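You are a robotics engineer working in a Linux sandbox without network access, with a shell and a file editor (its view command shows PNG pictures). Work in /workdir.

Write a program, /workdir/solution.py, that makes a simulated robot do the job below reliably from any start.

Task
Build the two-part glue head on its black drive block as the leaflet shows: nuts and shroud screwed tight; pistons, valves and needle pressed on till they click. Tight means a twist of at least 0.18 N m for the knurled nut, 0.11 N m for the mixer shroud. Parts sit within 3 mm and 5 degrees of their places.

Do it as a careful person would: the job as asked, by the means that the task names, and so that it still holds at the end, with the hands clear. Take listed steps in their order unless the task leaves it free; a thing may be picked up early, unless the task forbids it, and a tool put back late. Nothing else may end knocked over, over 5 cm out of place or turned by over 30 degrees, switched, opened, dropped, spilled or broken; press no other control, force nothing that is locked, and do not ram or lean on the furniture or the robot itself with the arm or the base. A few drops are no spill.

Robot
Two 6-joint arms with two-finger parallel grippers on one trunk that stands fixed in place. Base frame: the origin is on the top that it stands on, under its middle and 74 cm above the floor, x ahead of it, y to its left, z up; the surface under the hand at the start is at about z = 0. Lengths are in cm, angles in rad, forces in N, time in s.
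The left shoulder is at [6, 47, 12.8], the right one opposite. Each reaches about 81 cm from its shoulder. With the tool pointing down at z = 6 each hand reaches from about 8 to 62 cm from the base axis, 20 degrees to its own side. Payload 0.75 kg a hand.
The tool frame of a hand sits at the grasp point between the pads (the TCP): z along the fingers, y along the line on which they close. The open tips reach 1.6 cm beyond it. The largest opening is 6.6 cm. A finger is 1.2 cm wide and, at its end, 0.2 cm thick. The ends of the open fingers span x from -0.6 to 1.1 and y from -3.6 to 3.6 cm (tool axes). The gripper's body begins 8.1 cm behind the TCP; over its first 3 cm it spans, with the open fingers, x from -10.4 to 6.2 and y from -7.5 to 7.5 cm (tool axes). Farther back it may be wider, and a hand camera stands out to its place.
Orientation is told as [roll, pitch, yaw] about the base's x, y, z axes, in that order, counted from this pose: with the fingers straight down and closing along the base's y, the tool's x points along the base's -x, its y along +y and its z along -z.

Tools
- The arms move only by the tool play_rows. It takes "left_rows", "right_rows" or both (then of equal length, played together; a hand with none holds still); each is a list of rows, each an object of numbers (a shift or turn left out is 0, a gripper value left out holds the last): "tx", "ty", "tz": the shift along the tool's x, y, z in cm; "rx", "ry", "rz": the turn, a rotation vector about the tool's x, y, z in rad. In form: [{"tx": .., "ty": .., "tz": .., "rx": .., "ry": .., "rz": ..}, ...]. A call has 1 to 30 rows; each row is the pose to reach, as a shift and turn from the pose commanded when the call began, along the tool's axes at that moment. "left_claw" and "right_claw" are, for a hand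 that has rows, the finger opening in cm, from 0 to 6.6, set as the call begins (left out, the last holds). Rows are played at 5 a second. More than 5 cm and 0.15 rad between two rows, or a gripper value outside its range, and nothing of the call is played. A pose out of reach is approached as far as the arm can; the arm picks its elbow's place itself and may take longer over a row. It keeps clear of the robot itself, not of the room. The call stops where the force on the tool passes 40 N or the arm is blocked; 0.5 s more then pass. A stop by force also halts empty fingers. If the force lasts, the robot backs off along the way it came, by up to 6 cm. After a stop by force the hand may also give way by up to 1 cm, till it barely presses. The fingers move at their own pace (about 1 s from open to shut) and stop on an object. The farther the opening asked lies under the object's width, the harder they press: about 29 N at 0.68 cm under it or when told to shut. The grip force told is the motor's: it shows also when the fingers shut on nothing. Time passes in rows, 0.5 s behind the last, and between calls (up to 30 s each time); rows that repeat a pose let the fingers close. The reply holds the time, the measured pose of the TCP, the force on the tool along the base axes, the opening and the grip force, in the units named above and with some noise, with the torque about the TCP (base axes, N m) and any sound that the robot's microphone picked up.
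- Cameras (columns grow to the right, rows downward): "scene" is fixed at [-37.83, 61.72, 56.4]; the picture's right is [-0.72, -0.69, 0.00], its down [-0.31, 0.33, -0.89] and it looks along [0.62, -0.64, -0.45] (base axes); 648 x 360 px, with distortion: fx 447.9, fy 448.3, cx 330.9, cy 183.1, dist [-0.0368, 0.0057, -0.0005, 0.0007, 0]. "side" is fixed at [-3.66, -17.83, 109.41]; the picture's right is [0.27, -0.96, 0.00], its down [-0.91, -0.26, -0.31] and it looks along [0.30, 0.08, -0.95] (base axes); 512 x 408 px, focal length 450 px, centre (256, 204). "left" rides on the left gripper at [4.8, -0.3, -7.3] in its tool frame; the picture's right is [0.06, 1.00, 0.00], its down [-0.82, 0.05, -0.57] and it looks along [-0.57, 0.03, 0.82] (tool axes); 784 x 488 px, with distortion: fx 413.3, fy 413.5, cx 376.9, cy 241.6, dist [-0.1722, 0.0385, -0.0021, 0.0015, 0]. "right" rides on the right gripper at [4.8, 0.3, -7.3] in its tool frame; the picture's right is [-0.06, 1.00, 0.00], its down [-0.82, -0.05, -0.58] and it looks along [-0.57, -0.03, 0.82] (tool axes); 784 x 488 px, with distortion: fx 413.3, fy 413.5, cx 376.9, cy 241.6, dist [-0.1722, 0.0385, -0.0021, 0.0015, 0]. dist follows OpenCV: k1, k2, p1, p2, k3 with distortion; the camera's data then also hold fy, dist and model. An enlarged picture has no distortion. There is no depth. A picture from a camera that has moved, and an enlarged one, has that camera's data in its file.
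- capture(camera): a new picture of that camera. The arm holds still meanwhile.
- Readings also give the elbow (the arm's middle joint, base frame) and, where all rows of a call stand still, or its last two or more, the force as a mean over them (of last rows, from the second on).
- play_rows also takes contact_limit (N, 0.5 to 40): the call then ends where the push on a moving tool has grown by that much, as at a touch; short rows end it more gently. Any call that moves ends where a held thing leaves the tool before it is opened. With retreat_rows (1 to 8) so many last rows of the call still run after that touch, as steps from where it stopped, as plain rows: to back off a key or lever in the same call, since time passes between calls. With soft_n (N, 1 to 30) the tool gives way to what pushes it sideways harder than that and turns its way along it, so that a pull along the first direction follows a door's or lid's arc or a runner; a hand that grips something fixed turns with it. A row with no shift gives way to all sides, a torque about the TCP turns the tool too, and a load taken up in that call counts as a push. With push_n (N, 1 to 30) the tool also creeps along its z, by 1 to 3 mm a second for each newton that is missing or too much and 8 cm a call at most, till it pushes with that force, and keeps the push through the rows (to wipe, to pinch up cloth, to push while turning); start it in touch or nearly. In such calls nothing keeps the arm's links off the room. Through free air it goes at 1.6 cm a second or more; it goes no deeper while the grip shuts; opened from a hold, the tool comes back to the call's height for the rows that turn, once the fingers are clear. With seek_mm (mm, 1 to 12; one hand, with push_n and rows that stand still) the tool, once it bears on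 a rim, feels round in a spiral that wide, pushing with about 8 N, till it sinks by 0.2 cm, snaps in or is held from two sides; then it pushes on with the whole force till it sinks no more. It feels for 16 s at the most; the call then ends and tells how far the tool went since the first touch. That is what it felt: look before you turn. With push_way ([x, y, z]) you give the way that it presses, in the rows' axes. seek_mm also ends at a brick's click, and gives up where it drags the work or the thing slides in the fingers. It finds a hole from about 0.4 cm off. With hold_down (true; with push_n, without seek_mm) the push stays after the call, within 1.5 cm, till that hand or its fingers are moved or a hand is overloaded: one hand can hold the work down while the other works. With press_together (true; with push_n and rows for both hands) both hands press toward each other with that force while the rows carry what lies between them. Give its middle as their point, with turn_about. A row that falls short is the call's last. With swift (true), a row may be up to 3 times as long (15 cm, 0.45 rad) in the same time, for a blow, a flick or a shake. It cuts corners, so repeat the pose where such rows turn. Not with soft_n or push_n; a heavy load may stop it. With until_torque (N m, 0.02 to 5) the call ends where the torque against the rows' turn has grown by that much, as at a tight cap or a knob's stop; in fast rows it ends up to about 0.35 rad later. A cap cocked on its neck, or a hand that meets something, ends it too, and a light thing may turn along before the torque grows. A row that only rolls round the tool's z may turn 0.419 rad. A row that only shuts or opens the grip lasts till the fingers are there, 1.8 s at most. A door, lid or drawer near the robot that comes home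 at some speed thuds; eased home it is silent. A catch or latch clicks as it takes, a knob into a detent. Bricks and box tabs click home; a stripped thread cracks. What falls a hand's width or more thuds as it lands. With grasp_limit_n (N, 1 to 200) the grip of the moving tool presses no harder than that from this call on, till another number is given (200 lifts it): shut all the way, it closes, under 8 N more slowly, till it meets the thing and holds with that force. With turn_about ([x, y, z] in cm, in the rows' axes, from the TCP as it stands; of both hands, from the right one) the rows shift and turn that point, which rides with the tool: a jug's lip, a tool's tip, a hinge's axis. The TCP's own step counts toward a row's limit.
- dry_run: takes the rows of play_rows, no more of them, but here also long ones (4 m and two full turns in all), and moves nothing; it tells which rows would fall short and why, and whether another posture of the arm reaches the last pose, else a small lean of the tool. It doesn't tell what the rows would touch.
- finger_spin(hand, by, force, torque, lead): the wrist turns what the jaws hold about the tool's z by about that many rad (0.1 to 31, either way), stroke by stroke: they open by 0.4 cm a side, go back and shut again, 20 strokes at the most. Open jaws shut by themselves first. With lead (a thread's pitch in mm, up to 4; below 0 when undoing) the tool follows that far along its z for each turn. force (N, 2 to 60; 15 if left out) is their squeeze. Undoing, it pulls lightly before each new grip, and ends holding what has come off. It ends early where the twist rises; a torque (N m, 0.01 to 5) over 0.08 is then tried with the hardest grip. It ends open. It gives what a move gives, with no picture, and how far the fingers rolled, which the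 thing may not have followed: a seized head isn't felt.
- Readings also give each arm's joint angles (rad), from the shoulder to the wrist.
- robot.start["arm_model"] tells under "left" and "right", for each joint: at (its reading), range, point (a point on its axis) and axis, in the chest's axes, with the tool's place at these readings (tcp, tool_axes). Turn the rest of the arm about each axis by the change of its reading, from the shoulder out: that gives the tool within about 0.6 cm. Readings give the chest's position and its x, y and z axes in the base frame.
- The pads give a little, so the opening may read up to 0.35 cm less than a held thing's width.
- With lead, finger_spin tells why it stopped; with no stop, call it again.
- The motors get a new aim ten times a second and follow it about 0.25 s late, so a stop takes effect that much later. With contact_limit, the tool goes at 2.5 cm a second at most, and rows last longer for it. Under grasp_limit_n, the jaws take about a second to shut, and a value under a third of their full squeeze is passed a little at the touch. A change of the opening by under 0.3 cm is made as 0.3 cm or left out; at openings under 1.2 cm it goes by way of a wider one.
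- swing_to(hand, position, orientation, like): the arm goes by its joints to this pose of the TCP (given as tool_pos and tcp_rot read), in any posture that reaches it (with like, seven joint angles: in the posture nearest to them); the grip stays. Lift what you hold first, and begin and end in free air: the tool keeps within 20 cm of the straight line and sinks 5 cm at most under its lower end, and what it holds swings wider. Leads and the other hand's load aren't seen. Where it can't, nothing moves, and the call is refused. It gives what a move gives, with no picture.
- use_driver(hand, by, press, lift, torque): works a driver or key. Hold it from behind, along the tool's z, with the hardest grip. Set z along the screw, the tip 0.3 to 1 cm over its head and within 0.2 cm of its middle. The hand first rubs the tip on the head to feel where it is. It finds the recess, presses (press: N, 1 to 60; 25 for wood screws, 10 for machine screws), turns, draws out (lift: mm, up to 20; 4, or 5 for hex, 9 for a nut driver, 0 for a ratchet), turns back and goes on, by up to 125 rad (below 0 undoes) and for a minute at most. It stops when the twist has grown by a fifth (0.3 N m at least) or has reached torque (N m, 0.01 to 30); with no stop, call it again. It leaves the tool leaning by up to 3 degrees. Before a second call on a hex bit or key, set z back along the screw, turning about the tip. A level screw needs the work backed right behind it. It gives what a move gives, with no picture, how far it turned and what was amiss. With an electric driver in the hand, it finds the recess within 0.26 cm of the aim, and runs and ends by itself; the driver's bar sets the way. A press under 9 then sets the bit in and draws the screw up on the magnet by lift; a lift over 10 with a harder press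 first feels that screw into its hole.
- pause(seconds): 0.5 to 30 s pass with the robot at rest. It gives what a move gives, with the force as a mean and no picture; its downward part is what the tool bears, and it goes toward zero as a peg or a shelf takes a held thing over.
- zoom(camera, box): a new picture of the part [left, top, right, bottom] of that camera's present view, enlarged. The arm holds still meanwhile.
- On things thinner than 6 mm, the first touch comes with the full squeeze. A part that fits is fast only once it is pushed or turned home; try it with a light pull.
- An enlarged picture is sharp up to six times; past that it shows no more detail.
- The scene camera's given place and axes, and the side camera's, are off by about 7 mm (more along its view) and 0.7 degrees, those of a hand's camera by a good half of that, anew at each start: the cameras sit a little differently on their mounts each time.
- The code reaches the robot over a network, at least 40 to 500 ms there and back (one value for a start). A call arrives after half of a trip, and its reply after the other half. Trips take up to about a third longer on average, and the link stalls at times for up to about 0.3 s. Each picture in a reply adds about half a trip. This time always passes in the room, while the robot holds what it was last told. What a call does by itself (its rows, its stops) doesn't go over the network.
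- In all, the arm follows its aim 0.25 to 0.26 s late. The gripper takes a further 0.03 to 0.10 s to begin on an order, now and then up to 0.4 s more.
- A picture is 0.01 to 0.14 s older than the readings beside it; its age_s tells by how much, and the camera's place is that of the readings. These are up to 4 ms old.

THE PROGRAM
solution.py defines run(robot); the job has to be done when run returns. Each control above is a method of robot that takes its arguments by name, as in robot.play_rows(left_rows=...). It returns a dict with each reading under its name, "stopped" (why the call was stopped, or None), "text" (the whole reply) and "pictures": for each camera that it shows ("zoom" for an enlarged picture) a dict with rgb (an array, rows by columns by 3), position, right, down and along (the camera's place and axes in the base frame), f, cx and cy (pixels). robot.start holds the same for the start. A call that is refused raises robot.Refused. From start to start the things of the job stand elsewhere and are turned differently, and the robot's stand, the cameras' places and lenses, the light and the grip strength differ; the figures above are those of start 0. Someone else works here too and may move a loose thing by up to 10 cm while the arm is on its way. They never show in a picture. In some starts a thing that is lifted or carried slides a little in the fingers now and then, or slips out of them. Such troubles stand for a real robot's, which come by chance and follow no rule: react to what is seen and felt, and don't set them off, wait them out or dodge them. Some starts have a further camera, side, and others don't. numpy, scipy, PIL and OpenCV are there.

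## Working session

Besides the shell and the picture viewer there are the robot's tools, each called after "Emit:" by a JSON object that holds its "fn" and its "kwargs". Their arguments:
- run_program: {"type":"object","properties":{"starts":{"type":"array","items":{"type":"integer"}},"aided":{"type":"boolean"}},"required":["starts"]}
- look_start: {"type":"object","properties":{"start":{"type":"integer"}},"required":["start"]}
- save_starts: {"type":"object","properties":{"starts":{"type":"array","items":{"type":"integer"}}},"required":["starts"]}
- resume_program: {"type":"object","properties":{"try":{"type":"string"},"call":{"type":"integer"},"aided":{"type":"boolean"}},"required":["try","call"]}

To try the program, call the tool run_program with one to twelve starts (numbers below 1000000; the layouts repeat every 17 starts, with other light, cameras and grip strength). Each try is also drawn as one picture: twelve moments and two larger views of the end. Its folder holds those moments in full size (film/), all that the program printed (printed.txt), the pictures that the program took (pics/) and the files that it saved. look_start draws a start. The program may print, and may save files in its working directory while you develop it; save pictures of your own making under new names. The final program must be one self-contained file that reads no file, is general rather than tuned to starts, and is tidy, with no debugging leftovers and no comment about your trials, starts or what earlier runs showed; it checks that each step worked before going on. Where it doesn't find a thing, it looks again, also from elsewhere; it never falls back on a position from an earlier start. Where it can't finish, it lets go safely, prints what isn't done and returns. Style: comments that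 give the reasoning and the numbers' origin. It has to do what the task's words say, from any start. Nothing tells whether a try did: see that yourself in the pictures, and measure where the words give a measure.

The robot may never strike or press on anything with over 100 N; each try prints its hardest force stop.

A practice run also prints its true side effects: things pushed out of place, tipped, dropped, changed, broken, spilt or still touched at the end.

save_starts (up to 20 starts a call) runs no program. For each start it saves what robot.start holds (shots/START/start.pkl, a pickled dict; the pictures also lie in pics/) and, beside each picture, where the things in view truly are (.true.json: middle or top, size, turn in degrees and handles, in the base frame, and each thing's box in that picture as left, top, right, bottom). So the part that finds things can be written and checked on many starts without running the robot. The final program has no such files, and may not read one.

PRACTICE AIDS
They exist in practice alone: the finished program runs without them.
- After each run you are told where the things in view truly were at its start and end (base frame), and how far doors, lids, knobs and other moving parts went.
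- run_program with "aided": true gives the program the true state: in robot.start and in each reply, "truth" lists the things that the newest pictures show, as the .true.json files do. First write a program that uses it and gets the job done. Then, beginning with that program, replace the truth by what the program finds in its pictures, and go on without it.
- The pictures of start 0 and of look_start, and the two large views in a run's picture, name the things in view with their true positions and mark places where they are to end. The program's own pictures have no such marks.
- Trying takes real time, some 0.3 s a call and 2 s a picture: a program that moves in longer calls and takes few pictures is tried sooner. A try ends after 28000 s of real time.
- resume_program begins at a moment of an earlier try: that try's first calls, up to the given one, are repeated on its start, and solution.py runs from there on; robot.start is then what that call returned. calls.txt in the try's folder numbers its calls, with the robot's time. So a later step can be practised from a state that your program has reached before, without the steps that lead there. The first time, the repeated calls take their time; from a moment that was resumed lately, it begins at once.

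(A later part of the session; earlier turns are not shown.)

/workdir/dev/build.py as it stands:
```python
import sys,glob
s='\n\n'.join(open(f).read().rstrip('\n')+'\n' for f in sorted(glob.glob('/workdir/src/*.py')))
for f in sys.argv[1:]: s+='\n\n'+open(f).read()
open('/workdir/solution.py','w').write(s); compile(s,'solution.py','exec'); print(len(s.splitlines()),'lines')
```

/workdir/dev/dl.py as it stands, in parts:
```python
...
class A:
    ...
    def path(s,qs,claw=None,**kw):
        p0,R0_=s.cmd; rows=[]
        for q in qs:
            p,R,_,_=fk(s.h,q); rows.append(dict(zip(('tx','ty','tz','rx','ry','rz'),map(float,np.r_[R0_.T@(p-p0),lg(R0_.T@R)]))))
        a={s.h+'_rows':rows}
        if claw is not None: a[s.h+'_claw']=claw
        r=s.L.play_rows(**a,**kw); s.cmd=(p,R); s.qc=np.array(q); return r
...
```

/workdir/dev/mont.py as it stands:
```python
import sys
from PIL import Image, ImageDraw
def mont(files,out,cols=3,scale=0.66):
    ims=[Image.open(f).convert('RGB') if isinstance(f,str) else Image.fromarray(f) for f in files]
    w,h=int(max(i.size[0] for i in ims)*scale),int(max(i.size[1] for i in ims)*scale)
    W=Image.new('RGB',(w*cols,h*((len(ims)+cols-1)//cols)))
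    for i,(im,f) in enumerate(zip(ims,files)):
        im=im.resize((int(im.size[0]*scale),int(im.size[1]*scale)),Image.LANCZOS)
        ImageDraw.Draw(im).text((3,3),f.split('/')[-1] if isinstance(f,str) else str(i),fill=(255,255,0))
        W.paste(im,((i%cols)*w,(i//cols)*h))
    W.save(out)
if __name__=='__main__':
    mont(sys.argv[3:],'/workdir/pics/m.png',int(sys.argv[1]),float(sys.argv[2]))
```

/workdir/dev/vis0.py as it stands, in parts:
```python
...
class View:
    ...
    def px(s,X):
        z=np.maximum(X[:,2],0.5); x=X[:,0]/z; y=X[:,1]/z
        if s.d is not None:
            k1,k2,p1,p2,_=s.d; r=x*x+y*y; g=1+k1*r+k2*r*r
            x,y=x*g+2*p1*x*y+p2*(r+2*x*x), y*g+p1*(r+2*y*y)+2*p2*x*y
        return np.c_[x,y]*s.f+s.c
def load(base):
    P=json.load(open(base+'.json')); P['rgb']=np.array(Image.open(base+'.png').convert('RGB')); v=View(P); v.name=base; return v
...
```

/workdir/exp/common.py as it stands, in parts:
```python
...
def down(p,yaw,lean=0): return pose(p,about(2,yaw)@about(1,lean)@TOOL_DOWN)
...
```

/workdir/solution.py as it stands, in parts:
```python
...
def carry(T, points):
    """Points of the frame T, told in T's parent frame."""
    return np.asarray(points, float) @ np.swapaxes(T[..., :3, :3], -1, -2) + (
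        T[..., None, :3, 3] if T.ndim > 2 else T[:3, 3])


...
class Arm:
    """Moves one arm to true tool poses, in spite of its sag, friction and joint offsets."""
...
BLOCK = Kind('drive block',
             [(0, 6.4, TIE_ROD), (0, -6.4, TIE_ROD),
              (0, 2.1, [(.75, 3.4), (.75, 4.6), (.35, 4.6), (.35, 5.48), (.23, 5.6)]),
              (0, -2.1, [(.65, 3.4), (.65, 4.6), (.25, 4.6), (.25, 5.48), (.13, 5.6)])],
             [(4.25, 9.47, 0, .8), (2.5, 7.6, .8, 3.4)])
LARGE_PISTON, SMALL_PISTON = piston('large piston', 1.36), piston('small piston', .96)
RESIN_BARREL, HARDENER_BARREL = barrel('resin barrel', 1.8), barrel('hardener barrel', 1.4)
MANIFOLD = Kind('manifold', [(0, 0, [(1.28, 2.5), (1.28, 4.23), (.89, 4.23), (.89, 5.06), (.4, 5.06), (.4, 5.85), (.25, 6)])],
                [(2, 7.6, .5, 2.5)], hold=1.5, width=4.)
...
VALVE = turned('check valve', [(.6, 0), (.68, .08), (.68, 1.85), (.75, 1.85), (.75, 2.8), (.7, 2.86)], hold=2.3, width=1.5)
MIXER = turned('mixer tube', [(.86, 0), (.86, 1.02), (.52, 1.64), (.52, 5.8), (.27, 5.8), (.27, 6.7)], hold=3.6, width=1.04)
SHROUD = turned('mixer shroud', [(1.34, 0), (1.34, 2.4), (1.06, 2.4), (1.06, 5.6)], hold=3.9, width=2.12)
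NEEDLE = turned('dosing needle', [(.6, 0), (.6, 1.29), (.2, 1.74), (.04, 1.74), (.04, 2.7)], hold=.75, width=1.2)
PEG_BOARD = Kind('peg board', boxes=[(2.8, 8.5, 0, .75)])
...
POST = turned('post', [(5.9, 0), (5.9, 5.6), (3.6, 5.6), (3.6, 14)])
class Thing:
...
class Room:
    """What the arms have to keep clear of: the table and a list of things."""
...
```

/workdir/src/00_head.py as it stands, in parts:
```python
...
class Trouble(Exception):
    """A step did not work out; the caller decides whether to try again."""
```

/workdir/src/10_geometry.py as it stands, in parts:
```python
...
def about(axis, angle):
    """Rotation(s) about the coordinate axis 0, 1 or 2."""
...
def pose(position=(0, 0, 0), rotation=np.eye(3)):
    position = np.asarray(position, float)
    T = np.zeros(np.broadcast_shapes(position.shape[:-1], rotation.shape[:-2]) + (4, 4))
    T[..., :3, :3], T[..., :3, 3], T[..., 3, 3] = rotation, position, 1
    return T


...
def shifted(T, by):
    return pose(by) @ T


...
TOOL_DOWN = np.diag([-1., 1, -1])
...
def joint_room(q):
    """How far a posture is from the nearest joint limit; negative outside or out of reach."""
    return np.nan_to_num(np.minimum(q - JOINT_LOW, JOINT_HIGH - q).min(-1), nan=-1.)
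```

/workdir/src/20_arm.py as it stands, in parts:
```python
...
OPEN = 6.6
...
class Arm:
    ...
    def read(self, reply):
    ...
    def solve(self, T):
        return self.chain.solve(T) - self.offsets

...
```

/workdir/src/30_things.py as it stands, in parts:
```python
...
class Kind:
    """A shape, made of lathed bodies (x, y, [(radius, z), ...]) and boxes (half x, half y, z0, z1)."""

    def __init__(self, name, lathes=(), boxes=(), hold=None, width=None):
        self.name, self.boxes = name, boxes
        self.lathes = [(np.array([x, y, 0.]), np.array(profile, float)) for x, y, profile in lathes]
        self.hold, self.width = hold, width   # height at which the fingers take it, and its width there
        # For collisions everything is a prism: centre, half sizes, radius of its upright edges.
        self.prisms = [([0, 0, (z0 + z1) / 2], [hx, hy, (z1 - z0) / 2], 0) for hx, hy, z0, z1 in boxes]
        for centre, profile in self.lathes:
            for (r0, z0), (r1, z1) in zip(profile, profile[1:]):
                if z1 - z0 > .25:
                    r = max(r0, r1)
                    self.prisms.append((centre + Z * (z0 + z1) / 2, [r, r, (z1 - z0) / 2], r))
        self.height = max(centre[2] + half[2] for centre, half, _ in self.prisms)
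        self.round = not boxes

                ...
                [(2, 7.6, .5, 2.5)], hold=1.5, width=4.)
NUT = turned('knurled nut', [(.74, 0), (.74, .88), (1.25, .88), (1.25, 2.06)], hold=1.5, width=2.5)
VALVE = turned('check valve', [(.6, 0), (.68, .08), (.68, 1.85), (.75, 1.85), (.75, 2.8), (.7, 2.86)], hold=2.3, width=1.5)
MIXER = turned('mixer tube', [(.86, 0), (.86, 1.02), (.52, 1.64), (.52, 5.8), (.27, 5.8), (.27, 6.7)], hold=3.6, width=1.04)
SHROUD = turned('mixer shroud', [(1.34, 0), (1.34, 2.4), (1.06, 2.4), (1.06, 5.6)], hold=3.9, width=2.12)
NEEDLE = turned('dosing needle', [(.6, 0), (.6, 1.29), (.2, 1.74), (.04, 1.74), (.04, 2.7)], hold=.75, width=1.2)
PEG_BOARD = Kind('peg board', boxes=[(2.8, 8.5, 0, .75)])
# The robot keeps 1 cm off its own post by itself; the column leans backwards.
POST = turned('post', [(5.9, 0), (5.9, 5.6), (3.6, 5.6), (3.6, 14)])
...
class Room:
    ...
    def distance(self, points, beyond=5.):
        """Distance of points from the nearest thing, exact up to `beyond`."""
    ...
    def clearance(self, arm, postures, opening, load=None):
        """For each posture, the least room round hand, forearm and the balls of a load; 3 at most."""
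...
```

```bash
cd /workdir; cat > src/40_grasps.py <<'E'
# ---------------------------------------------------------------- choosing grasps
# The fingers close across a part's axis, and the hand may lean against that axis by any angle.  A
# lying part is taken with a slanted hand, which is slanted the other way once the part is upright.

LEANS = np.radians([0, 12, 24, 35, 45, 55, 68, 90, 125, 140, 180, -12, -24, -35, -45, -55, -68, -90, -125, -140])


def grasps_of(kind):
    """Tool poses in the part's frame, and what speaks against each.

    The part's axis passes through the middle of the pads; nearer their tips for parts that lie low;
    and through the wrist's own axis for a nut, which is spun in the grasp that brings it.
    """
    grasps, costs = [], []
    for pinch, cost in ([.2 * (kind is not NUT), 0, .9], 0), ([.35 * (kind is not NUT), 0, 1.2], .5):
        for lean in LEANS:
            for roll in [0] if kind.round else [np.pi / 2, -np.pi / 2]:
                R = about(2, roll) @ about(1, lean) @ TOOL_DOWN
                grasps.append(pose(Z * kind.hold - R @ pinch, R))
                costs.append(cost + abs(np.sin(lean)) + .4 * (lean < 0))   # the camera sees more from above
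    return np.array(grasps), np.array(costs)


def rolls_of(kind, where, step):
    """The poses of a part that look the same, as far as a grasp can make use of them."""
    if not kind.round:
        return where[None]
    if abs(where[2, 2]) > .7:
        return where @ pose(rotation=about(2, np.arange(0, 6.28, step)))
    top = np.arctan2(where[2, 1], where[2, 0])   # lying: the fingers have to close level
    return where @ pose(rotation=about(2, top + np.array([0, np.pi])))


def reach_costs(arm, room, tools, opening, rise):
    """What speaks against coming straight down to each tool pose from `rise` above; inf if it can't be done."""
    costs = np.full(len(tools), np.inf)
    good = np.flatnonzero(tools[:, 2, 2] < -.3)
    q = arm.solve(np.array([shifted(tools[good], Z * up) for up in np.linspace(0, rise, 3)]))
    joints = joint_room(q).min(0)
    fine = (joints > 0) & (np.nan_to_num(np.abs(np.diff(q, axis=0))).max((0, 2)) < .6)
    if fine.any():
        q, joints = q[:, fine], joints[fine]
        clear = room.clearance(arm, q.reshape(-1, 6), opening).reshape(3, -1).min(0)
        # Near the stretched arm and the straight wrist, small steps of the tool are large ones of the joints.
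        awkward = (np.maximum(1 - joints / .08, 0) + np.maximum(1 - q[0, :, 2], 0) * 2
                   + np.maximum(.6 - q[0, :, 4], 0) * 2 + np.abs(q[0, :, 3]) * .15 + np.abs(q[0, :, 5]) * .05)
        costs[good[fine]] = np.where(clear > 0, awkward + .5 / (np.maximum(clear, 0) + .15), np.inf)
    return costs


class Station:
    """A pose at which a part is taken or left.  For each arm and grasp: its cost, and how the part is rolled."""

    def __init__(self, arms, room, kind, where, rise=0., spare=1.2, step=.2):
        self.pose, self.opening = where, min(kind.width + spare, OPEN)
        # High enough for the fingertips to clear the part's highest point.
        self.rise = max(rise, 2.2 + max(where[2, 2] * (end - kind.hold) for end in (0, kind.height)))
        grasps, rolls = grasps_of(kind)[0], rolls_of(kind, where, step)
        tools = (rolls @ grasps[:, None]).reshape(-1, 4, 4)
        costs = np.array([reach_costs(arm, room, tools, self.opening, self.rise) for arm in arms])
        costs = costs.reshape(len(arms), len(grasps), -1)
        self.costs, self.rolled = costs.min(2), rolls[costs.argmin(2)]


def resting(kind, place, heading, lying):
    """The pose of a part that stands or lies on the table with its middle over a place."""
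    if not lying:
        return pose([*place, 0], about(2, heading))
    R = about(2, heading) @ about(1, np.pi / 2 + kind.slant)
    return pose(np.r_[place, kind.lying_height] - R[:, 2] * kind.height / 2, R)


def stopovers(arms, room, kind, lying):
    """Free places on the table at which a part can change hands or be taken anew."""
    grid = np.array([[x, y, .6] for x in np.arange(15, 38., 1.5) for y in np.arange(-33, 33.1, 1.5)])
    spare = room.distance(grid, 12.) - (kind.height / 2 if lying else kind.width / 2) - 6 * (not kind.round)
    stations = []
    for wish in [24, 16], [24, -16], [31, 0], [22, 27], [22, -27]:
        best = np.argmax(np.minimum(spare, 5) - .15 * np.linalg.norm(grid[:, :2] - wish, axis=1))
        if spare[best] > 2:
            headings = np.arange(0, 6.28, np.pi / 3) if lying or not kind.round else [0]
            stations += [Station(arms, room, kind, resting(kind, grid[best, :2], heading, lying), step=.4)
                         for heading in headings]
    return stations


def next_carry(arms, room, kind, start, seat, shunned):
    """The first leg of the cheapest way from start to seat: arm, grasp's number and where to.

    Setting a part down on the way costs as much as a quite awkward grasp, and more if it is laid
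    down, as it may roll.  `shunned` is added to the start's costs, for grasps that have failed.
    """
    drawbacks = grasps_of(kind)[1]
    stations, tolls = [start, seat], [0, 0]
    for lying, toll in (None, 0), (False, 4.), (True, 6.):
        if lying is not None and (kind.round or not lying):
            more = stopovers(arms, room, kind, lying)
            stations, tolls = stations + more, tolls + [toll] * len(more)
        costs = np.array([station.costs for station in stations])
        costs[0] += shunned
        legs = (costs[:, None] + costs + drawbacks).reshape(len(costs), len(costs), -1)
        lengths = legs.min(2) + np.array(tolls)
        totals = lengths[0] + dijkstra(lengths.T, indices=1)
        totals[0] = np.inf
        to = totals.argmin()
        if totals[to] < 7 + toll:
            break
    if np.isinf(totals[to]):
        raise Trouble(f'no way to take the {kind.name} to its place')
    arm, grasp = np.unravel_index(legs[0, to].argmin(), start.costs.shape)
    return arm, grasp, stations[to]
E
python3 - <<'E'
import re
s=open('/workdir/src/30_things.py').read()
s=s.replace("""    def __init__(self, name, lathes=(), boxes=(), hold=None, width=None):
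        self.name, self.boxes = name, boxes
""","""    def __init__(self, name, lathes=(), boxes=(), hold=None, width=None, lying=None):
        self.name, self.boxes = name, boxes
        # On its side: the height of its middle, and how far its top end points down.
        self.lying_height, self.slant = lying or ((width or 0) / 2, 0.)
""")
s=s.replace("hold=1.5, width=2.5)","hold=1.5, width=2.5, lying=(1.05, -.5))")
s=s.replace("hold=2.3, width=1.5)","hold=2.3, width=1.5, lying=(.73, -.038))")
s=s.replace("hold=3.6, width=1.04)","hold=3.6, width=1.04, lying=(.7, .071))")
s=s.replace("hold=3.9, width=2.12)","hold=3.9, width=2.12, lying=(1.3, .087))")
s=s.replace("""# The robot keeps 1 cm""","""# The leaflet's frame lies in its sheet: origin in the middle of its lower edge, z up the slope.
LEAFLET, LEAFLET_SLOPE = Kind('leaflet', boxes=[(.3, 21, 0, 32.3)]), .61
# The robot keeps 1 cm""")
open('/workdir/src/30_things.py','w').write(s)
E
cat > dev/layouts.py <<'E'
"""true layouts from the saved starts, with made-up headings for lying parts"""
import json,glob,pickle,runpy,sys,numpy as np
sys.path.insert(0,'/workdir/dev')
def truths(n):
    T={}
    for f in sorted(glob.glob(f'/workdir/shots/{n}/pics/*.true.json')):
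        d=json.load(open(f)); d=d if isinstance(d,list) else d.get('things',d)
        for o in d: T[(o['name'],tuple(round(x) for x in o['centre']))]=o
    return list(T.values())
E
python3 - <<'E'
import sys; sys.path.insert(0,'/workdir/dev')
from layouts import *
for n in range(17):
    print(n,[(o['name'][:6],o['centre'][:2],o['yaw']) for o in truths(n) if o['name'] in('leaflet','peg board')], [(o['name'][-6:],o['yaw']) for o in truths(n) if o['tilt']>30])
E
ls runs | head -40
```

```text
0 [('peg bo', [30.2, -23.2], -69.0)] [(' valve', -27.0), (' valve', -66.0), ('shroud', -157.0), ('needle', 67.0)]
1 [('leafle', [54.3, 7.5], -94.0)] [(' valve', -54.0), (' valve', 77.0), ('shroud', 55.0), ('needle', -179.0)]
2 [('leafle', [49.0, 9.8], -97.0)] [(' valve', 109.0), (' valve', -157.0), ('shroud', 71.0), ('needle', -102.0)]
3 [('peg bo', [35.0, -24.5], -90.0), ('leafle', [56.1, 6.8], -85.0)] [(' valve', 30.0), (' valve', 94.0), ('shroud', 176.0), ('needle', 78.0)]
4 [('peg bo', [35.0, -24.5], -90.0), ('leafle', [53.7, -2.7], -85.0)] [(' valve', 101.0), (' valve', 162.0), ('shroud', 2.0), ('needle', -131.0)]
5 [] [(' valve', -47.0), (' valve', 118.0), ('shroud', 23.0), ('needle', 42.0)]
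6 [('leafle', [53.0, -5.0], -90.0), ('peg bo', [30.0, -29.5], -90.0)] [(' valve', -141.0), (' valve', -40.0), ('shroud', 93.0), ('needle', -154.0)]
7 [('leafle', [50.4, 1.3], -96.0), ('peg bo', [30.0, -19.5], -90.0)] [(' valve', 102.0), (' valve', 124.0), ('shroud', 170.0), ('needle', 61.0)]
8 [('peg bo', [35.0, -24.5], -90.0), ('leafle', [56.8, 4.0], -86.0)] [(' valve', -170.0), (' valve', -111.0), ('shroud', -165.0), ('needle', 16.0)]
9 [('peg bo', [30.0, -19.5], -90.0), ('leafle', [50.2, -6.1], -94.0)] [(' valve', 30.0), (' valve', -143.0), ('shroud', -20.0), ('needle', 155.0)]
10 [('peg bo', [35.0, -14.5], -90.0), ('leafle', [55.3, 17.2], -95.0)] [(' valve', 169.0), (' valve', -124.0), ('shroud', -107.0), ('needle', -105.0)]
11 [('peg bo', [34.9, -14.5], -96.0), ('leafle', [50.3, -8.9], -91.0)] [(' valve', -34.0), (' valve', -89.0), ('shroud', -97.0), ('needle', 32.0)]
12 [('peg bo', [30.0, -19.5], -90.0), ('leafle', [50.0, 14.3], -89.0)] [(' valve', -122.0), (' valve', -151.0), ('shroud', -85.0), ('needle', -31.0)]
13 [('peg bo', [35.0, -24.5], -90.0), ('leafle', [56.2, -8.7], -96.0)] [(' valve', 43.0), (' valve', -68.0), ('shroud', -85.0), ('needle', 95.0)]
14 [('leafle', [45.4, 2.6], -98.0), ('peg bo', [25.0, -29.5], -90.0)] [(' valve', 124.0), (' valve', -84.0), ('shroud', -77.0), ('needle', -30.0)]
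15 [('leafle', [53.4, 7.7], -85.0), ('peg bo', [35.0, -24.5], -90.0)] [(' valve', 45.0), (' valve', -106.0), ('shroud', 34.0), ('needle', 137.0)]
16 [('peg bo', [32.8, -22.9], -90.0), ('leafle', [54.9, -1.1], -85.0)] [(' valve', 32.0), (' valve', -156.0), ('shroud', 8.0), ('needle', -78.0)]
002_start0
003_start1
004_start1
005_start1
006_start1
007_start1
008_start1
009_start1
009_start3
010_start1
011_start0
012_start2
012_start4
012_start5
013_start4
014_start1
015_start1
016_start1
017_start1
017_start6
017_start7
```

```bash
cd /workdir; cat > dev/blocks.py <<'E'
import sys; sys.path.insert(0,'/workdir/dev')
from vis0 import *
from layouts import *
out={}
for n in range(17):
    v=load(f'/workdir/shots/{n}/pics/000_side'); im=v.rgb.astype(float); g=im[...,1]-im[...,0]
    notgreen=(g<0.25*im[...,1])*1.
    xs,ys=np.meshgrid(np.linspace(-4,4,9),np.linspace(-9.2,9.2,20)); P=np.c_[xs.ravel(),ys.ravel(),0*xs.ravel()+.8]
    dark=notgreen*(im.mean(2)<120)
    best=[]
    for x in np.arange(15,32,.5):
        for y in np.arange(-14,14,.5):
            p=v.px((P+[x,y,0]-v.t)@v.R).round().astype(int); best.append((dark[p[:,1].clip(0,v.H-1),p[:,0].clip(0,v.W-1)].mean(),x,y))
    best.sort(reverse=True); b=np.array(best[:5]).mean(0); out[n]=b[1:]; print(n,b.round(2))
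pickle.dump(out,open('/workdir/dev/blocks.pkl','wb'))
E
python3 dev/blocks.py; python3 dev/mont.py 4 0.75 $(for n in 0 2 3 4 5 6 7 8 9 10 11 12; do echo shots/$n/pics/000_side.png; done)
```

```text
0 [ 0.56 25.5  -4.  ]
1 [ 0.74 24.5   8.7 ]
2 [ 0.56 20.1   3.6 ]
3 [ 0.7 23.9 -2.8]
4 [ 0.71 24.5  -3.5 ]
5 [ 0.75 23.7   7.3 ]
6 [ 0.61 20.   -7.7 ]
7 [ 0.84 19.1   3.8 ]
8 [ 0.77 24.5  -3.6 ]
9 [ 0.54 19.8   0.5 ]
10 [ 0.82 25.    8.  ]
11 [ 0.59 20.4  -2.8 ]
12 [ 0.63 19.1   1.3 ]
13 [ 0.56 25.   -0.5 ]
14 [ 0.54 16.4  -9.  ]
15 [ 0.71 23.6  -2.2 ]
16 [ 0.65 24.2  -3.3 ]
```

View /workdir/pics/m.png

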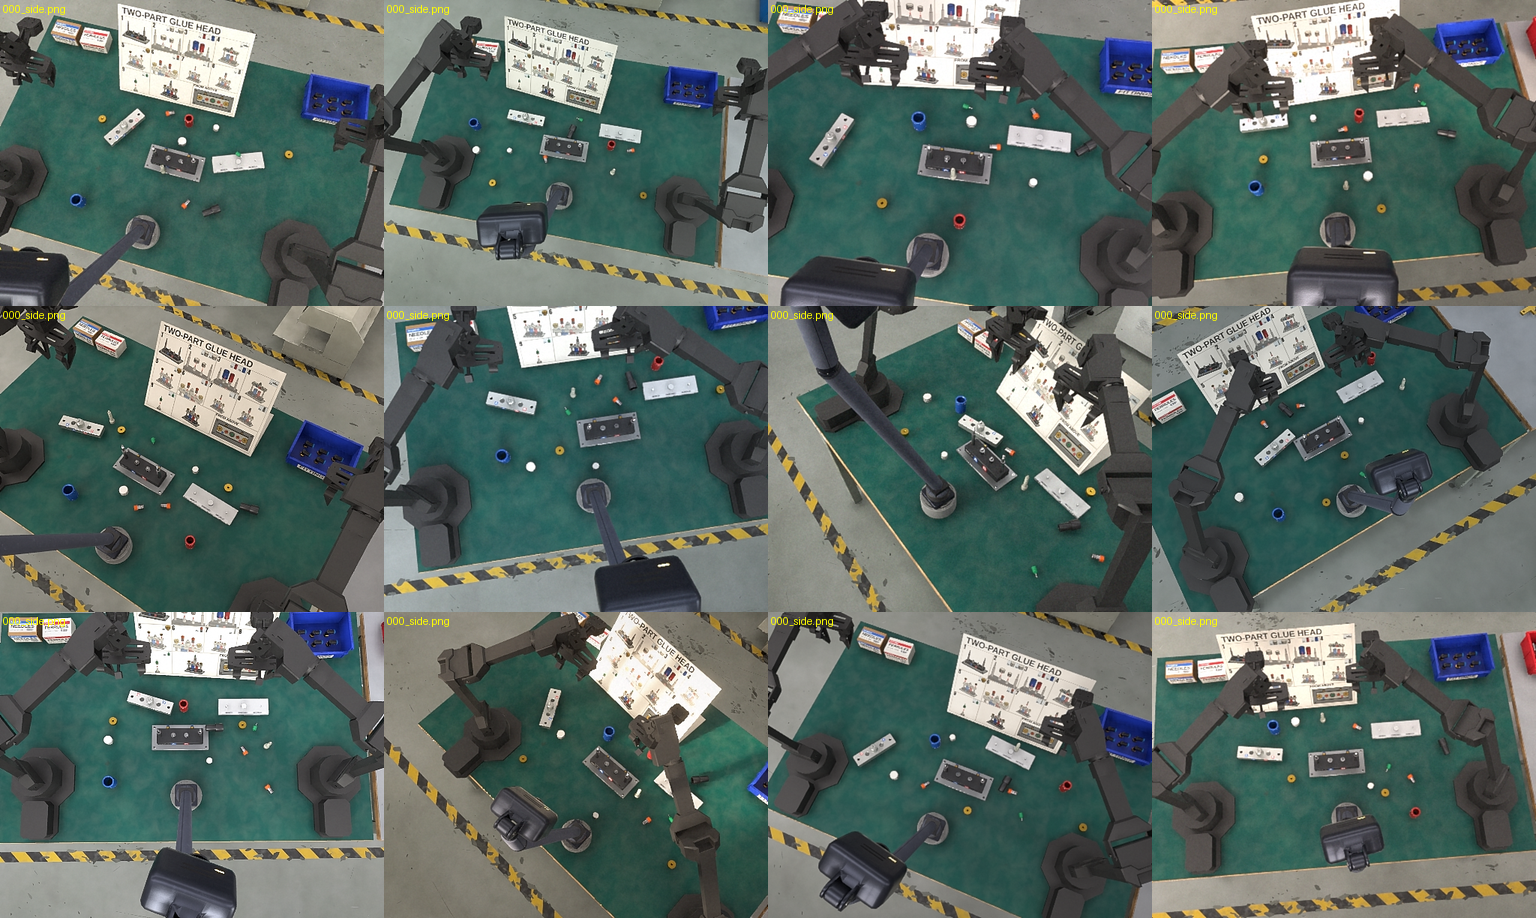

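```bash
cd /workdir; python3 - <<'E'
import sys; sys.path.insert(0,'/workdir/dev')
from vis0 import *
from layouts import *
from mont import mont
ims=[]
for n,B in((14,(16.4,-9)),):
  for cam in('side','scene','left','right'):
    v=load(f'/workdir/shots/{n}/pics/000_{cam}'); im=cv2.resize(v.rgb,None,fx=1.3,fy=1.3)
    for x in(14.5,19.5):
        P=np.array([[x+a*4.25,B[1]+b*9.47,.8] for a,b in((1,1),(1,-1),(-1,-1),(-1,1))]); X_=(P-v.t)@v.R
        if (X_[:,2]>1).all(): cv2.polylines(im,[(v.px(X_)*1.3).astype(np.int32)],True,(255,255,0) if x<15 else (255,0,255),1)
    for o in truths(n):
        X_=(np.array([o['centre']])-v.t)@v.R
        if X_[0,2]>1: cv2.circle(im,tuple((v.px(X_)[0]*1.3).astype(int)),2,(255,0,0),-1)
    ims.append(im)
mont(ims,'pics/m.png',2,1)
for o in truths(14): print(o['name'],o['centre'])
E
```

```text
resin barrel [1.4, 13.4, 2.5]
hardener barrel [0.6, -20.3, 2.5]
manifold [23.8, 0.1, 3.0]
mixer tube [28.9, -14.0, 3.4]
large piston [9.3, 27.9, 0.9]
small piston [5.2, 5.8, 0.9]
knurled nut [19.9, 18.4, 1.1]
check valve [2.8, -30.9, 0.7]
knurled nut [40.5, -37.4, 1.1]
check valve [32.3, -31.3, 0.7]
mixer shroud [20.8, -17.6, 1.4]
dosing needle [6.0, -7.0, 0.6]
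leaflet [45.4, 2.6, 13.3]
peg board [25.0, -29.5, 0.9]
parts box [51.7, 33.3, 2.3]
```

View /workdir/pics/m.png

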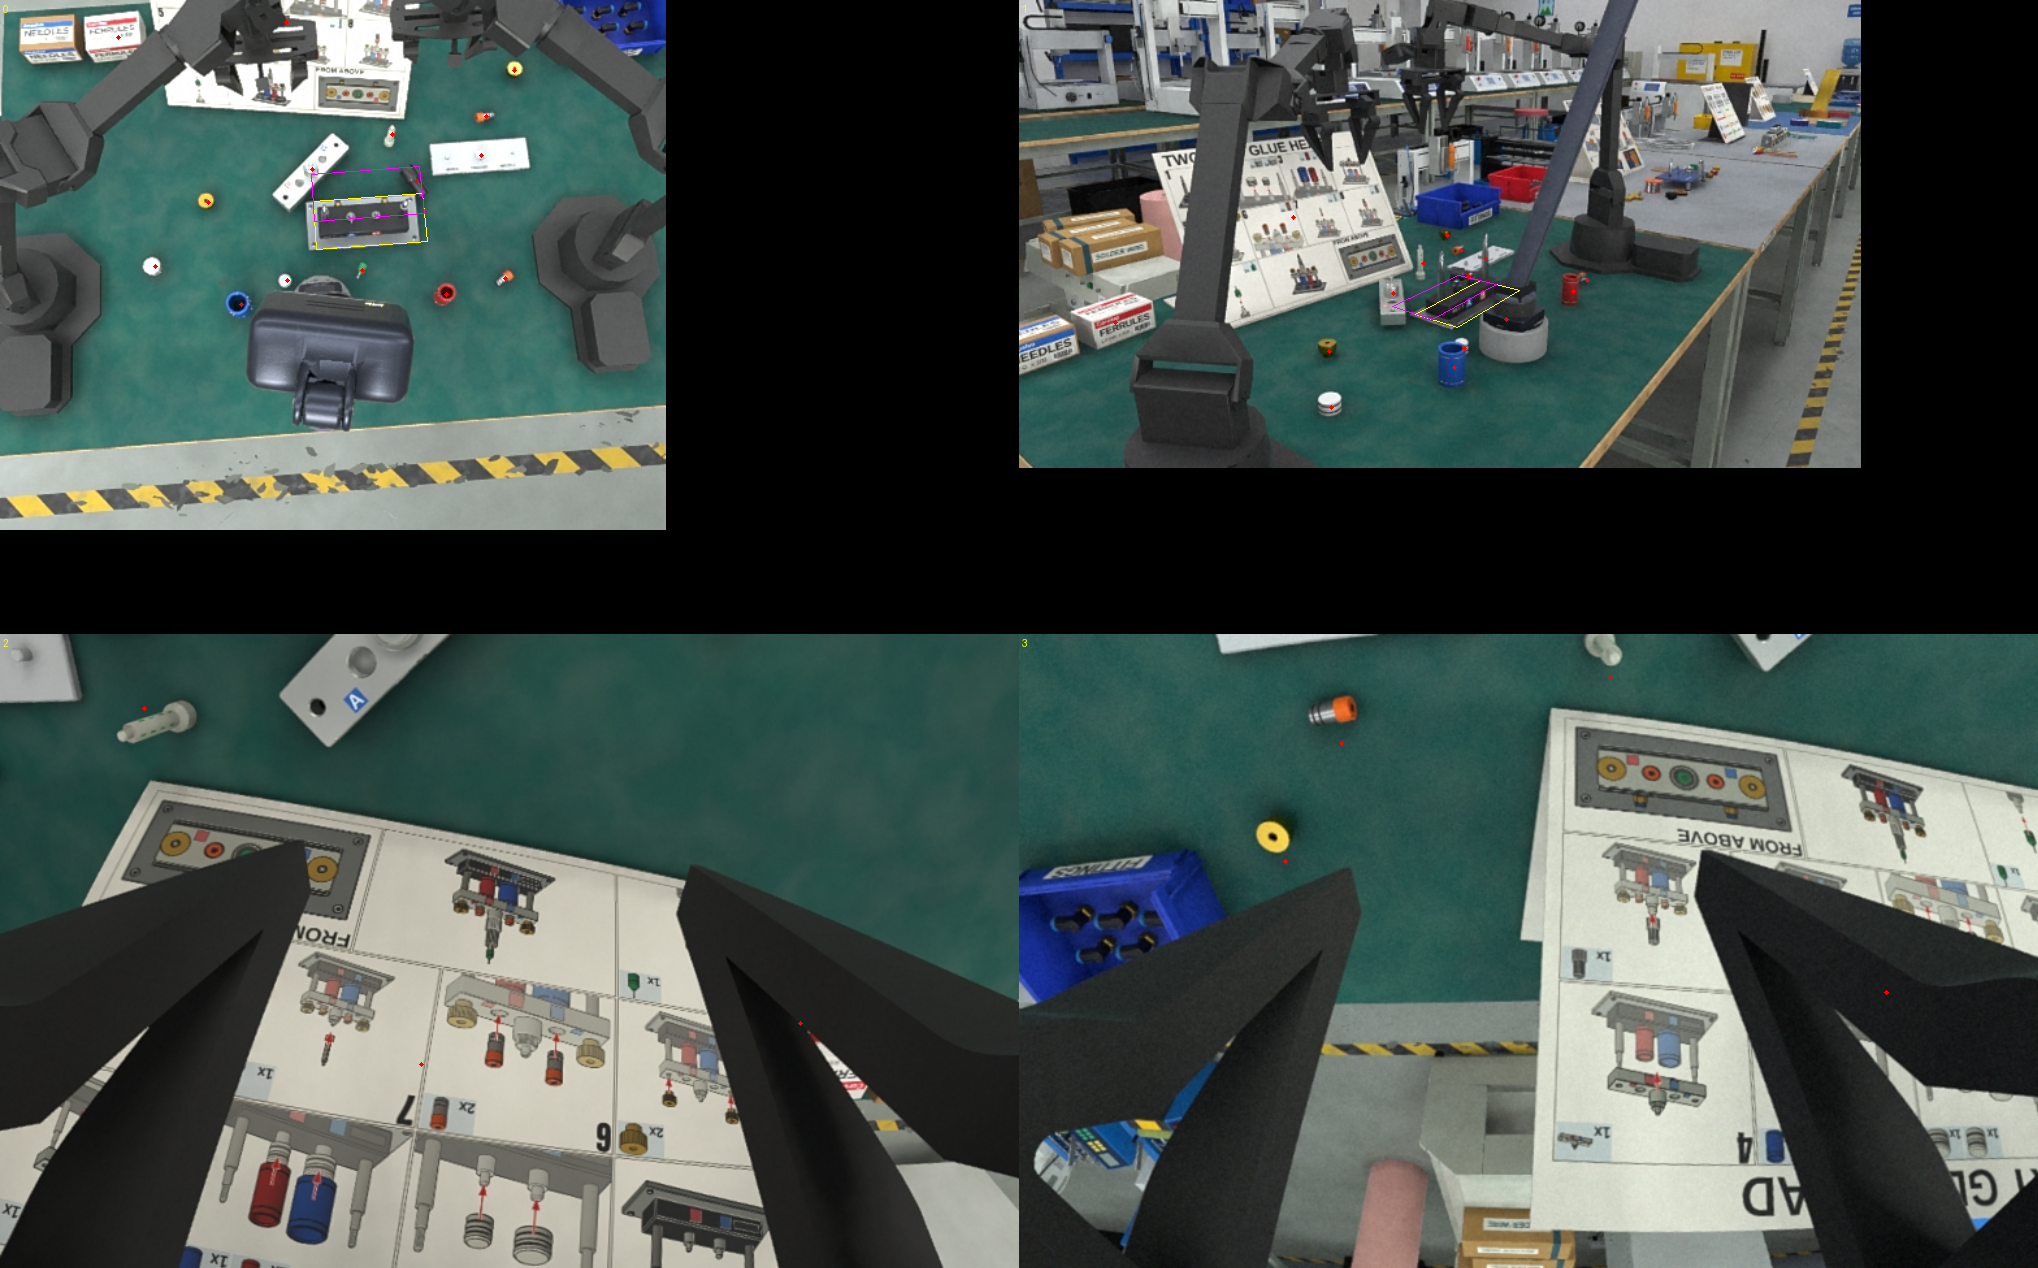

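```bash
cd /workdir
cat > dev/plantest.py <<'E'
import sys,time; sys.path.insert(0,'/workdir/dev')
from layouts import *
globals().update(runpy.run_path('/workdir/solution.py'))
np.set_printoptions(precision=1,suppress=True,linewidth=200)
KINDS={k.name:k for k in(LARGE_PISTON,SMALL_PISTON,RESIN_BARREL,HARDENER_BARREL,MANIFOLD,NUT,VALVE,MIXER,SHROUD,NEEDLE)}
STEPS=[(LARGE_PISTON,2.1,4.6,1),(SMALL_PISTON,-2.1,4.6,1),(RESIN_BARREL,2.1,3.4,3),(HARDENER_BARREL,-2.1,3.4,3),(MANIFOLD,0,7.9,3.2),(NUT,6.4,10.4,1.2),(NUT,-6.4,10.4,1.2),(VALVE,2.9,9.4,1),(VALVE,-2.9,9.4,1),(MIXER,0,12.96,.94),(SHROUD,0,12.13,7.6),(NEEDLE,0,18.8,.9)]
def world(n,rng=None):
    b=pickle.load(open('/workdir/dev/blocks.pkl','rb'))[n]; B=np.array([min((14.5,19.5,24.5),key=lambda x:abs(x-b[0])),np.clip(b[1],-8,7),0])
    things=[Thing(BLOCK,pose(B)),Thing(POST,pose())]; parts=[]
    for o in truths(n):
        c=np.array(o['centre']); yaw=np.radians(o['yaw'])
        if o['name']=='leaflet': things.append(Thing(LEAFLET,pose([c[0],c[1],0],about(2,yaw+np.pi/2))@pose([-9.65,0,0],about(1,LEAFLET_SLOPE)),1.))
        if o['name']=='peg board': things.append(Thing(PEG_BOARD,pose([c[0],c[1],0],about(2,yaw+np.pi/2))))
        if o['name'] in KINDS:
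            k=KINDS[o['name']]; ly=o['tilt']>30
            T=resting(k,c[:2],(yaw+np.pi if rng is None else rng.random()*6.28) if ly else yaw+np.pi/2,ly); T[2,3]+=max(0,c[2]-carry(T,Z*k.height/2)[2]); parts.append(Thing(k,T))
    return B,things,parts
if __name__=='__main__':
  for n in map(int,sys.argv[1:]):
    class R: start=pickle.load(open(f'/workdir/shots/{n}/start.pkl','rb'))
    arms=[Arm(R,'left'),Arm(R,'right')]; B,things,parts=world(n); out=[]; t0=time.time(); done=[]
    for kind,y,z,entry in STEPS:
        seatp=pose(B+[0,y,z]); p=min((p for p in parts if p.kind is kind and p not in done),key=lambda p:np.linalg.norm(p.middle-seatp[:3,3])); s=kind.name.split()[-1][:4]+':'
        room=Room(things+[o for o in parts if o is not p]); seat=Station(arms,room,kind,seatp,entry+1.3)
        for k in range(5):
            st=Station(arms,room,kind,p.pose)
            try: a,g,to=next_carry(arms,room,kind,st,seat,0)
            except Trouble: s+='FAIL(%s,%s)'%(np.isfinite(st.costs).any(),np.isfinite(seat.costs).any()); break
            G=grasps_of(kind)[0][g]; lean=np.degrees(LEANS[(g//(1 if kind.round else 2))%len(LEANS)])
            s+='%s%d(%.1f,%.1f)%s'%('LR'[a],lean,st.costs[a,g],to.costs[a,g],'' if to is seat else '>' if to.pose[2,2]>.7 else '~'); p.pose=to.pose
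            if to is seat: break
        p.pose=seatp; done.append(p); out.append(s)
    print(n,'%.0fs'%(time.time()-t0),' '.join(out),flush=True)
E
python3 dev/build.py; python3 dev/plantest.py 0 1 2 3 4 5 6 7 8 > /tmp/a.txt & python3 dev/plantest.py 9 10 11 12 13 14 15 16 > /tmp/b.txt; wait; cat /tmp/a.txt /tmp/b.txt
```

```text
610 lines
```

```bash
cd /workdir; python3 dev/plantest.py 1 2>&1 | tail -5; sed -n 4p dev/plantest.py
```

```text
np.set_printoptions(precision=1,suppress=True,linewidth=200)
```

```bash
cd /workdir; sed -i "s#^globals().update(runpy.run_path('/workdir/solution.py'))#sys.path.insert(0,'/workdir'); sys.dont_write_bytecode=True\nfrom solution import *#" dev/plantest.py; export OMP_NUM_THREADS=1; python3 dev/plantest.py 0 1 2 3 4 5 6 7 8 > /tmp/a.txt & python3 dev/plantest.py 9 10 11 12 13 14 15 16 > /tmp/b.txt; wait; cat /tmp/a.txt /tmp/b.txt
```

```text
0 5s pist:R0(0.9,0.5) pist:R0(0.9,0.6) barr:L35(0.3,0.8) barr:R0(0.2,0.5) mani:L0(0.5,0.7) nut:L0(0.5,0.7) nut:R0(0.5,0.7) valv:R-125(2.7,2.2)~R35(1.9,1.4) valv:L35(2.5,1.2) tube:FAIL(False,True) shro:R68(1.1,0.7) need:R90(3.4,1.5)~R68(2.4,1.1)
1 5s pist:L0(0.9,0.4) pist:R0(0.9,0.8) barr:L0(0.2,0.5) barr:R0(0.2,0.8) mani:L0(0.6,0.4) nut:L12(0.6,0.8) nut:R0(0.5,0.7) valv:FAIL(False,True) valv:R35(1.8,1.2) tube:R35(1.2,0.4) shro:R68(1.6,0.7) need:L90(1.5,1.5)~L68(2.4,1.1)
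2 4s pist:L0(0.9,0.7) pist:L12(1.1,0.7) barr:L12(0.2,0.6) barr:R12(0.2,0.8) mani:L0(0.5,0.9) nut:L35(0.7,0.8) nut:R24(0.6,0.9) valv:FAIL(False,True) valv:R35(1.9,1.2) tube:R12(0.2,0.4) shro:FAIL(False,True) need:L68(2.4,1.1)
3 5s pist:R0(0.9,0.4) pist:R0(0.9,0.6) barr:L0(0.2,0.5) barr:R35(0.4,0.8) mani:L0(0.5,0.5) nut:L24(0.6,0.9) nut:R0(0.5,0.7) valv:R35(1.9,1.4) valv:R90(1.0,1.1)~R35(1.8,1.2) tube:FAIL(False,True) shro:R-55(0.9,0.8) need:R68(2.3,1.1)
4 4s pist:R12(1.2,0.4) pist:L0(0.9,0.9) barr:L0(0.2,0.5) barr:R0(0.2,0.5) mani:L0(0.5,0.6) nut:L0(0.5,0.7) nut:R35(0.7,0.8) valv:R35(1.9,1.4) valv:R35(2.3,1.2) tube:R-24(0.8,0.3) shro:R68(1.4,0.7) need:FAIL(False,True)
5 4s pist:L12(1.2,0.4) pist:R0(0.9,0.8) barr:L24(0.3,0.5) barr:R12(0.2,0.7) mani:L0(0.5,0.4) nut:L0(0.5,0.7) nut:R0(0.5,0.7) valv:FAIL(False,True) valv:R35(1.9,1.2) tube:L0(0.2,0.2) shro:R68(1.6,0.7) need:L90(1.5,1.5)~L68(2.4,1.1)
6 3s pist:L24(0.9,0.7) pist:L-35(1.8,0.8) barr:L24(0.2,0.7) barr:R0(0.2,0.5) mani:L35(0.7,0.9) nut:L12(0.7,0.8) nut:R0(0.5,0.7) valv:R45(2.1,3.0) valv:R-68(1.6,2.3) tube:R0(0.3,0.3) shro:R45(1.2,0.7) need:L68(2.4,1.1)
7 3s pist:L0(0.9,0.7) pist:L-24(0.9,0.7) barr:L0(0.2,0.8) barr:R12(0.3,0.8) mani:FAIL(False,True) nut:L24(0.6,0.8) nut:R12(0.6,0.8) valv:R45(1.8,3.0) valv:R35(1.8,1.2) tube:R12(0.3,0.4) shro:R45(1.1,0.7) need:FAIL(False,True)
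8 5s pist:L0(0.9,0.4) pist:R0(0.9,0.6) barr:L24(0.3,0.7) barr:R0(0.2,0.5) mani:L0(0.5,0.6) nut:R45(3.4,0.7) nut:L45(1.3,1.4) valv:L68(2.0,2.2) valv:L90(1.1,1.1)~L35(1.8,1.2) tube:R0(0.2,0.2) shro:L90(1.1,1.0)~L45(1.3,0.7) need:R-125(3.9,3.0)~R68(2.4,1.1)
9 4s pist:L12(1.1,0.5) pist:R45(1.6,0.8) barr:L24(0.4,0.6) barr:R12(0.3,0.7) mani:L24(0.6,0.5) nut:L0(0.5,0.9) nut:R0(0.5,0.9) valv:R90(1.3,1.1)~R35(1.8,1.4) valv:R35(2.0,1.2) tube:R12(0.2,0.3) shro:FAIL(False,True) need:R68(2.4,1.1)
10 3s pist:L0(0.9,0.4) pist:R-35(1.1,0.7) barr:L0(0.2,0.5) barr:L12(0.3,0.5) mani:L0(0.5,0.4) nut:L12(0.7,0.8) nut:R0(0.5,0.7) valv:L68(1.4,2.2) valv:R35(1.8,1.2) tube:L0(0.9,0.2) shro:R68(1.3,0.7) need:R68(2.8,1.1)
11 6s pist:L12(1.2,0.6) pist:R12(1.3,0.6) barr:L12(0.2,0.7) barr:R0(0.2,0.8) mani:L24(0.6,0.8) nut:R-55(1.4,1.2) nut:R0(0.5,0.7) valv:FAIL(False,True) valv:FAIL(False,True) tube:R12(0.2,0.3) shro:R90(1.1,1.0)~R45(1.3,0.7) need:R90(1.5,1.5)~L68(2.3,1.1)
12 4s pist:L12(1.1,0.5) pist:R24(1.3,0.8) barr:L12(0.2,0.6) barr:R45(0.4,1.1) mani:L0(0.5,1.1) nut:L12(0.6,0.8) nut:R35(0.6,0.8) valv:L45(1.8,1.9) valv:R35(1.8,1.2) tube:L12(0.2,0.3) shro:R45(1.1,0.7) need:R90(1.5,1.4)~R68(2.3,1.1)
13 5s pist:L0(0.9,0.4) pist:R12(1.2,0.6) barr:L0(0.2,0.5) barr:R0(0.2,0.5) mani:L0(0.6,0.4) nut:R12(0.5,0.9) nut:L24(0.6,0.9) valv:FAIL(False,True) valv:FAIL(False,True) tube:R12(0.3,0.3) shro:R45(1.2,0.7) need:R68(2.4,1.1)
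14 4s pist:L35(0.9,1.2) pist:L45(1.2,2.2) barr:L45(0.7,1.0) barr:R45(0.4,1.2) mani:FAIL(True,True) nut:L24(0.5,0.9) nut:R12(0.5,0.8) valv:FAIL(False,True) valv:R35(1.8,1.2) tube:R12(0.2,0.4) shro:FAIL(False,True) need:FAIL(False,True)
15 5s pist:L0(0.9,0.4) pist:L0(0.9,0.7) barr:L0(0.2,0.5) barr:R0(0.2,0.5) mani:L24(1.3,0.5) nut:R0(0.5,1.1) nut:L24(0.5,0.9) valv:FAIL(False,True) valv:L45(1.9,1.9) tube:R0(0.2,0.2) shro:R68(1.5,0.7) need:R68(2.4,1.1)
16 5s pist:R35(1.5,0.6) pist:R0(0.9,0.6) barr:R0(0.2,0.5) barr:R0(0.2,0.5) mani:FAIL(False,True) nut:L0(0.5,0.7) nut:R0(0.5,0.7) valv:R90(1.0,1.1)~R35(1.8,1.4) valv:R-68(1.6,2.3) tube:R0(0.2,0.2) shro:R68(1.3,0.7) need:FAIL(False,True)
```

```bash
cd /workdir; cat > dev/plandiag.py <<'E'
from plantest import *
for n in range(17):
    class R: start=pickle.load(open(f'/workdir/shots/{n}/start.pkl','rb'))
    arms=[Arm(R,'left'),Arm(R,'right')]; B,things,parts=world(n); done=[]
    for kind,y,z,entry in STEPS:
        seatp=pose(B+[0,y,z]); p=min((p for p in parts if p.kind is kind and p not in done),key=lambda p:np.linalg.norm(p.middle-seatp[:3,3]))
        others=things+[o for o in parts if o is not p]; room=Room(others); st=Station(arms,room,kind,p.pose)
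        if not np.isfinite(st.costs).any():
            tools=(rolls_of(kind,p.pose,.2)@grasps_of(kind)[0][:,None]).reshape(-1,4,4); tools=tools[tools[:,2,2]<-.3]; best=(-9,'no ik',0,0)
            for a in arms:
                q=a.solve(tools); ok=joint_room(q)>0
                if ok.any():
                    c=room.clearance(a,q[ok],st.opening); i=c.argmax(); who=min(others,key=lambda o:Room([o]).clearance(a,q[ok][i],st.opening)[0])
                    best=max(best,(round(float(c[i]),2),who.kind.name,a.side,tools[ok][i][:3,2].round(1).tolist()))
            print(n,kind.name,p.middle,'axis',p.pose[:3,2],'B',B[:2],best)
        p.pose=seatp; done.append(p)
E
cd dev; OMP_NUM_THREADS=1 python3 plandiag.py
```

```text
0 mixer tube [20.6 -0.2  4.2] axis [0. 0. 1.] B [24.5 -4. ] (-0.39, 'manifold', 'left', [-0.1, -0.9, -0.4])
1 check valve [9.  2.  0.7] axis [-0.2 -1.   0. ] B [24.5  7. ] (-9, 'no ik', 0, 0)
2 check valve [13.6  8.4  0.7] axis [0.9 0.4 0. ] B [19.5  3.6] (-2.16, 'knurled nut', 'left', [-0.7, -0.3, -0.6])
2 mixer shroud [26.7  0.4  1.4] axis [-0.3 -0.9 -0.1] B [19.5  3.6] (-1.01, 'manifold', 'left', [-0.2, -0.7, -0.7])
3 mixer tube [20.8 -3.   4.2] axis [0. 0. 1.] B [24.5 -2.8] (-0.88, 'manifold', 'right', [0.2, 0.1, -1.0])
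4 dosing needle [ 39.5 -31.5   0.6] axis [0.7 0.8 0. ] B [24.5 -3.5] (-0.34, 'peg board', 'right', [0.0, -0.0, -1.0])
5 check valve [13.5  1.   0.7] axis [-0.7  0.7  0. ] B [24.5  7. ] (-1.72, 'manifold', 'right', [-0.4, 0.4, -0.8])
7 manifold [25.8 12.2  3. ] axis [0. 0. 1.] B [19.5  3.8] (-0.01, 'drive block', 'left', [0.1, -0.4, -0.9])
7 dosing needle [  7.2 -31.1   0.6] axis [-0.5 -0.9  0. ] B [19.5  3.8] (-0.09, 'drive block', 'right', [-0.3, -0.5, -0.8])
9 mixer shroud [22.5 -9.4  1.7] axis [-0.9  0.3 -0.1] B [19.5  0.5] (-0.27, 'drive block', 'right', [-0.7, 0.2, -0.7])
11 check valve [12.8  8.5  0.7] axis [-0.8  0.6  0. ] B [19.5 -2.8] (-4.22, 'manifold', 'right', [-0.7, 0.4, -0.6])
11 check valve [ 21.6 -20.    0.7] axis [-0.  1.  0.] B [19.5 -2.8] (-1.05, 'mixer shroud', 'right', [-0.0, 0.6, -0.8])
13 check valve [22.5  8.2  0.7] axis [-0.7 -0.7  0. ] B [24.5 -0.5] (-1.09, 'drive block', 'left', [-0.6, -0.5, -0.6])
13 check valve [  9.2 -14.9   0.7] axis [-0.4  0.9  0. ] B [24.5 -0.5] (-0.14, 'mixer tube', 'right', [-0.3, 0.7, -0.6])
14 check valve [  2.8 -30.9   0.7] axis [ 0.6 -0.8  0. ] B [14.5 -8. ] (-9, 'no ik', 0, 0)
14 mixer shroud [ 20.8 -17.6   1.4] axis [-0.2  1.  -0.1] B [14.5 -8. ] (-0.18, 'drive block', 'right', [-0.1, 0.5, -0.9])
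14 dosing needle [ 6.  -7.   0.6] axis [-0.9  0.5  0. ] B [14.5 -8. ] (-3.73, 'check valve', 'right', [-0.5, 0.3, -0.8])
15 check valve [18.2 -6.1  0.7] axis [-0.7 -0.7  0. ] B [24.5 -2.2] (-1.28, 'manifold', 'right', [-0.0, -0.0, -1.0])
16 manifold [ 3.6 24.2  3. ] axis [0. 0. 1.] B [24.5 -3.3] (-9, 'no ik', 0, 0)
16 dosing needle [ 36.7 -18.2   0.8] axis [-0.2  1.   0. ] B [24.5 -3.3] (-0.42, 'peg board', 'right', [-0.1, 0.6, -0.8])
```

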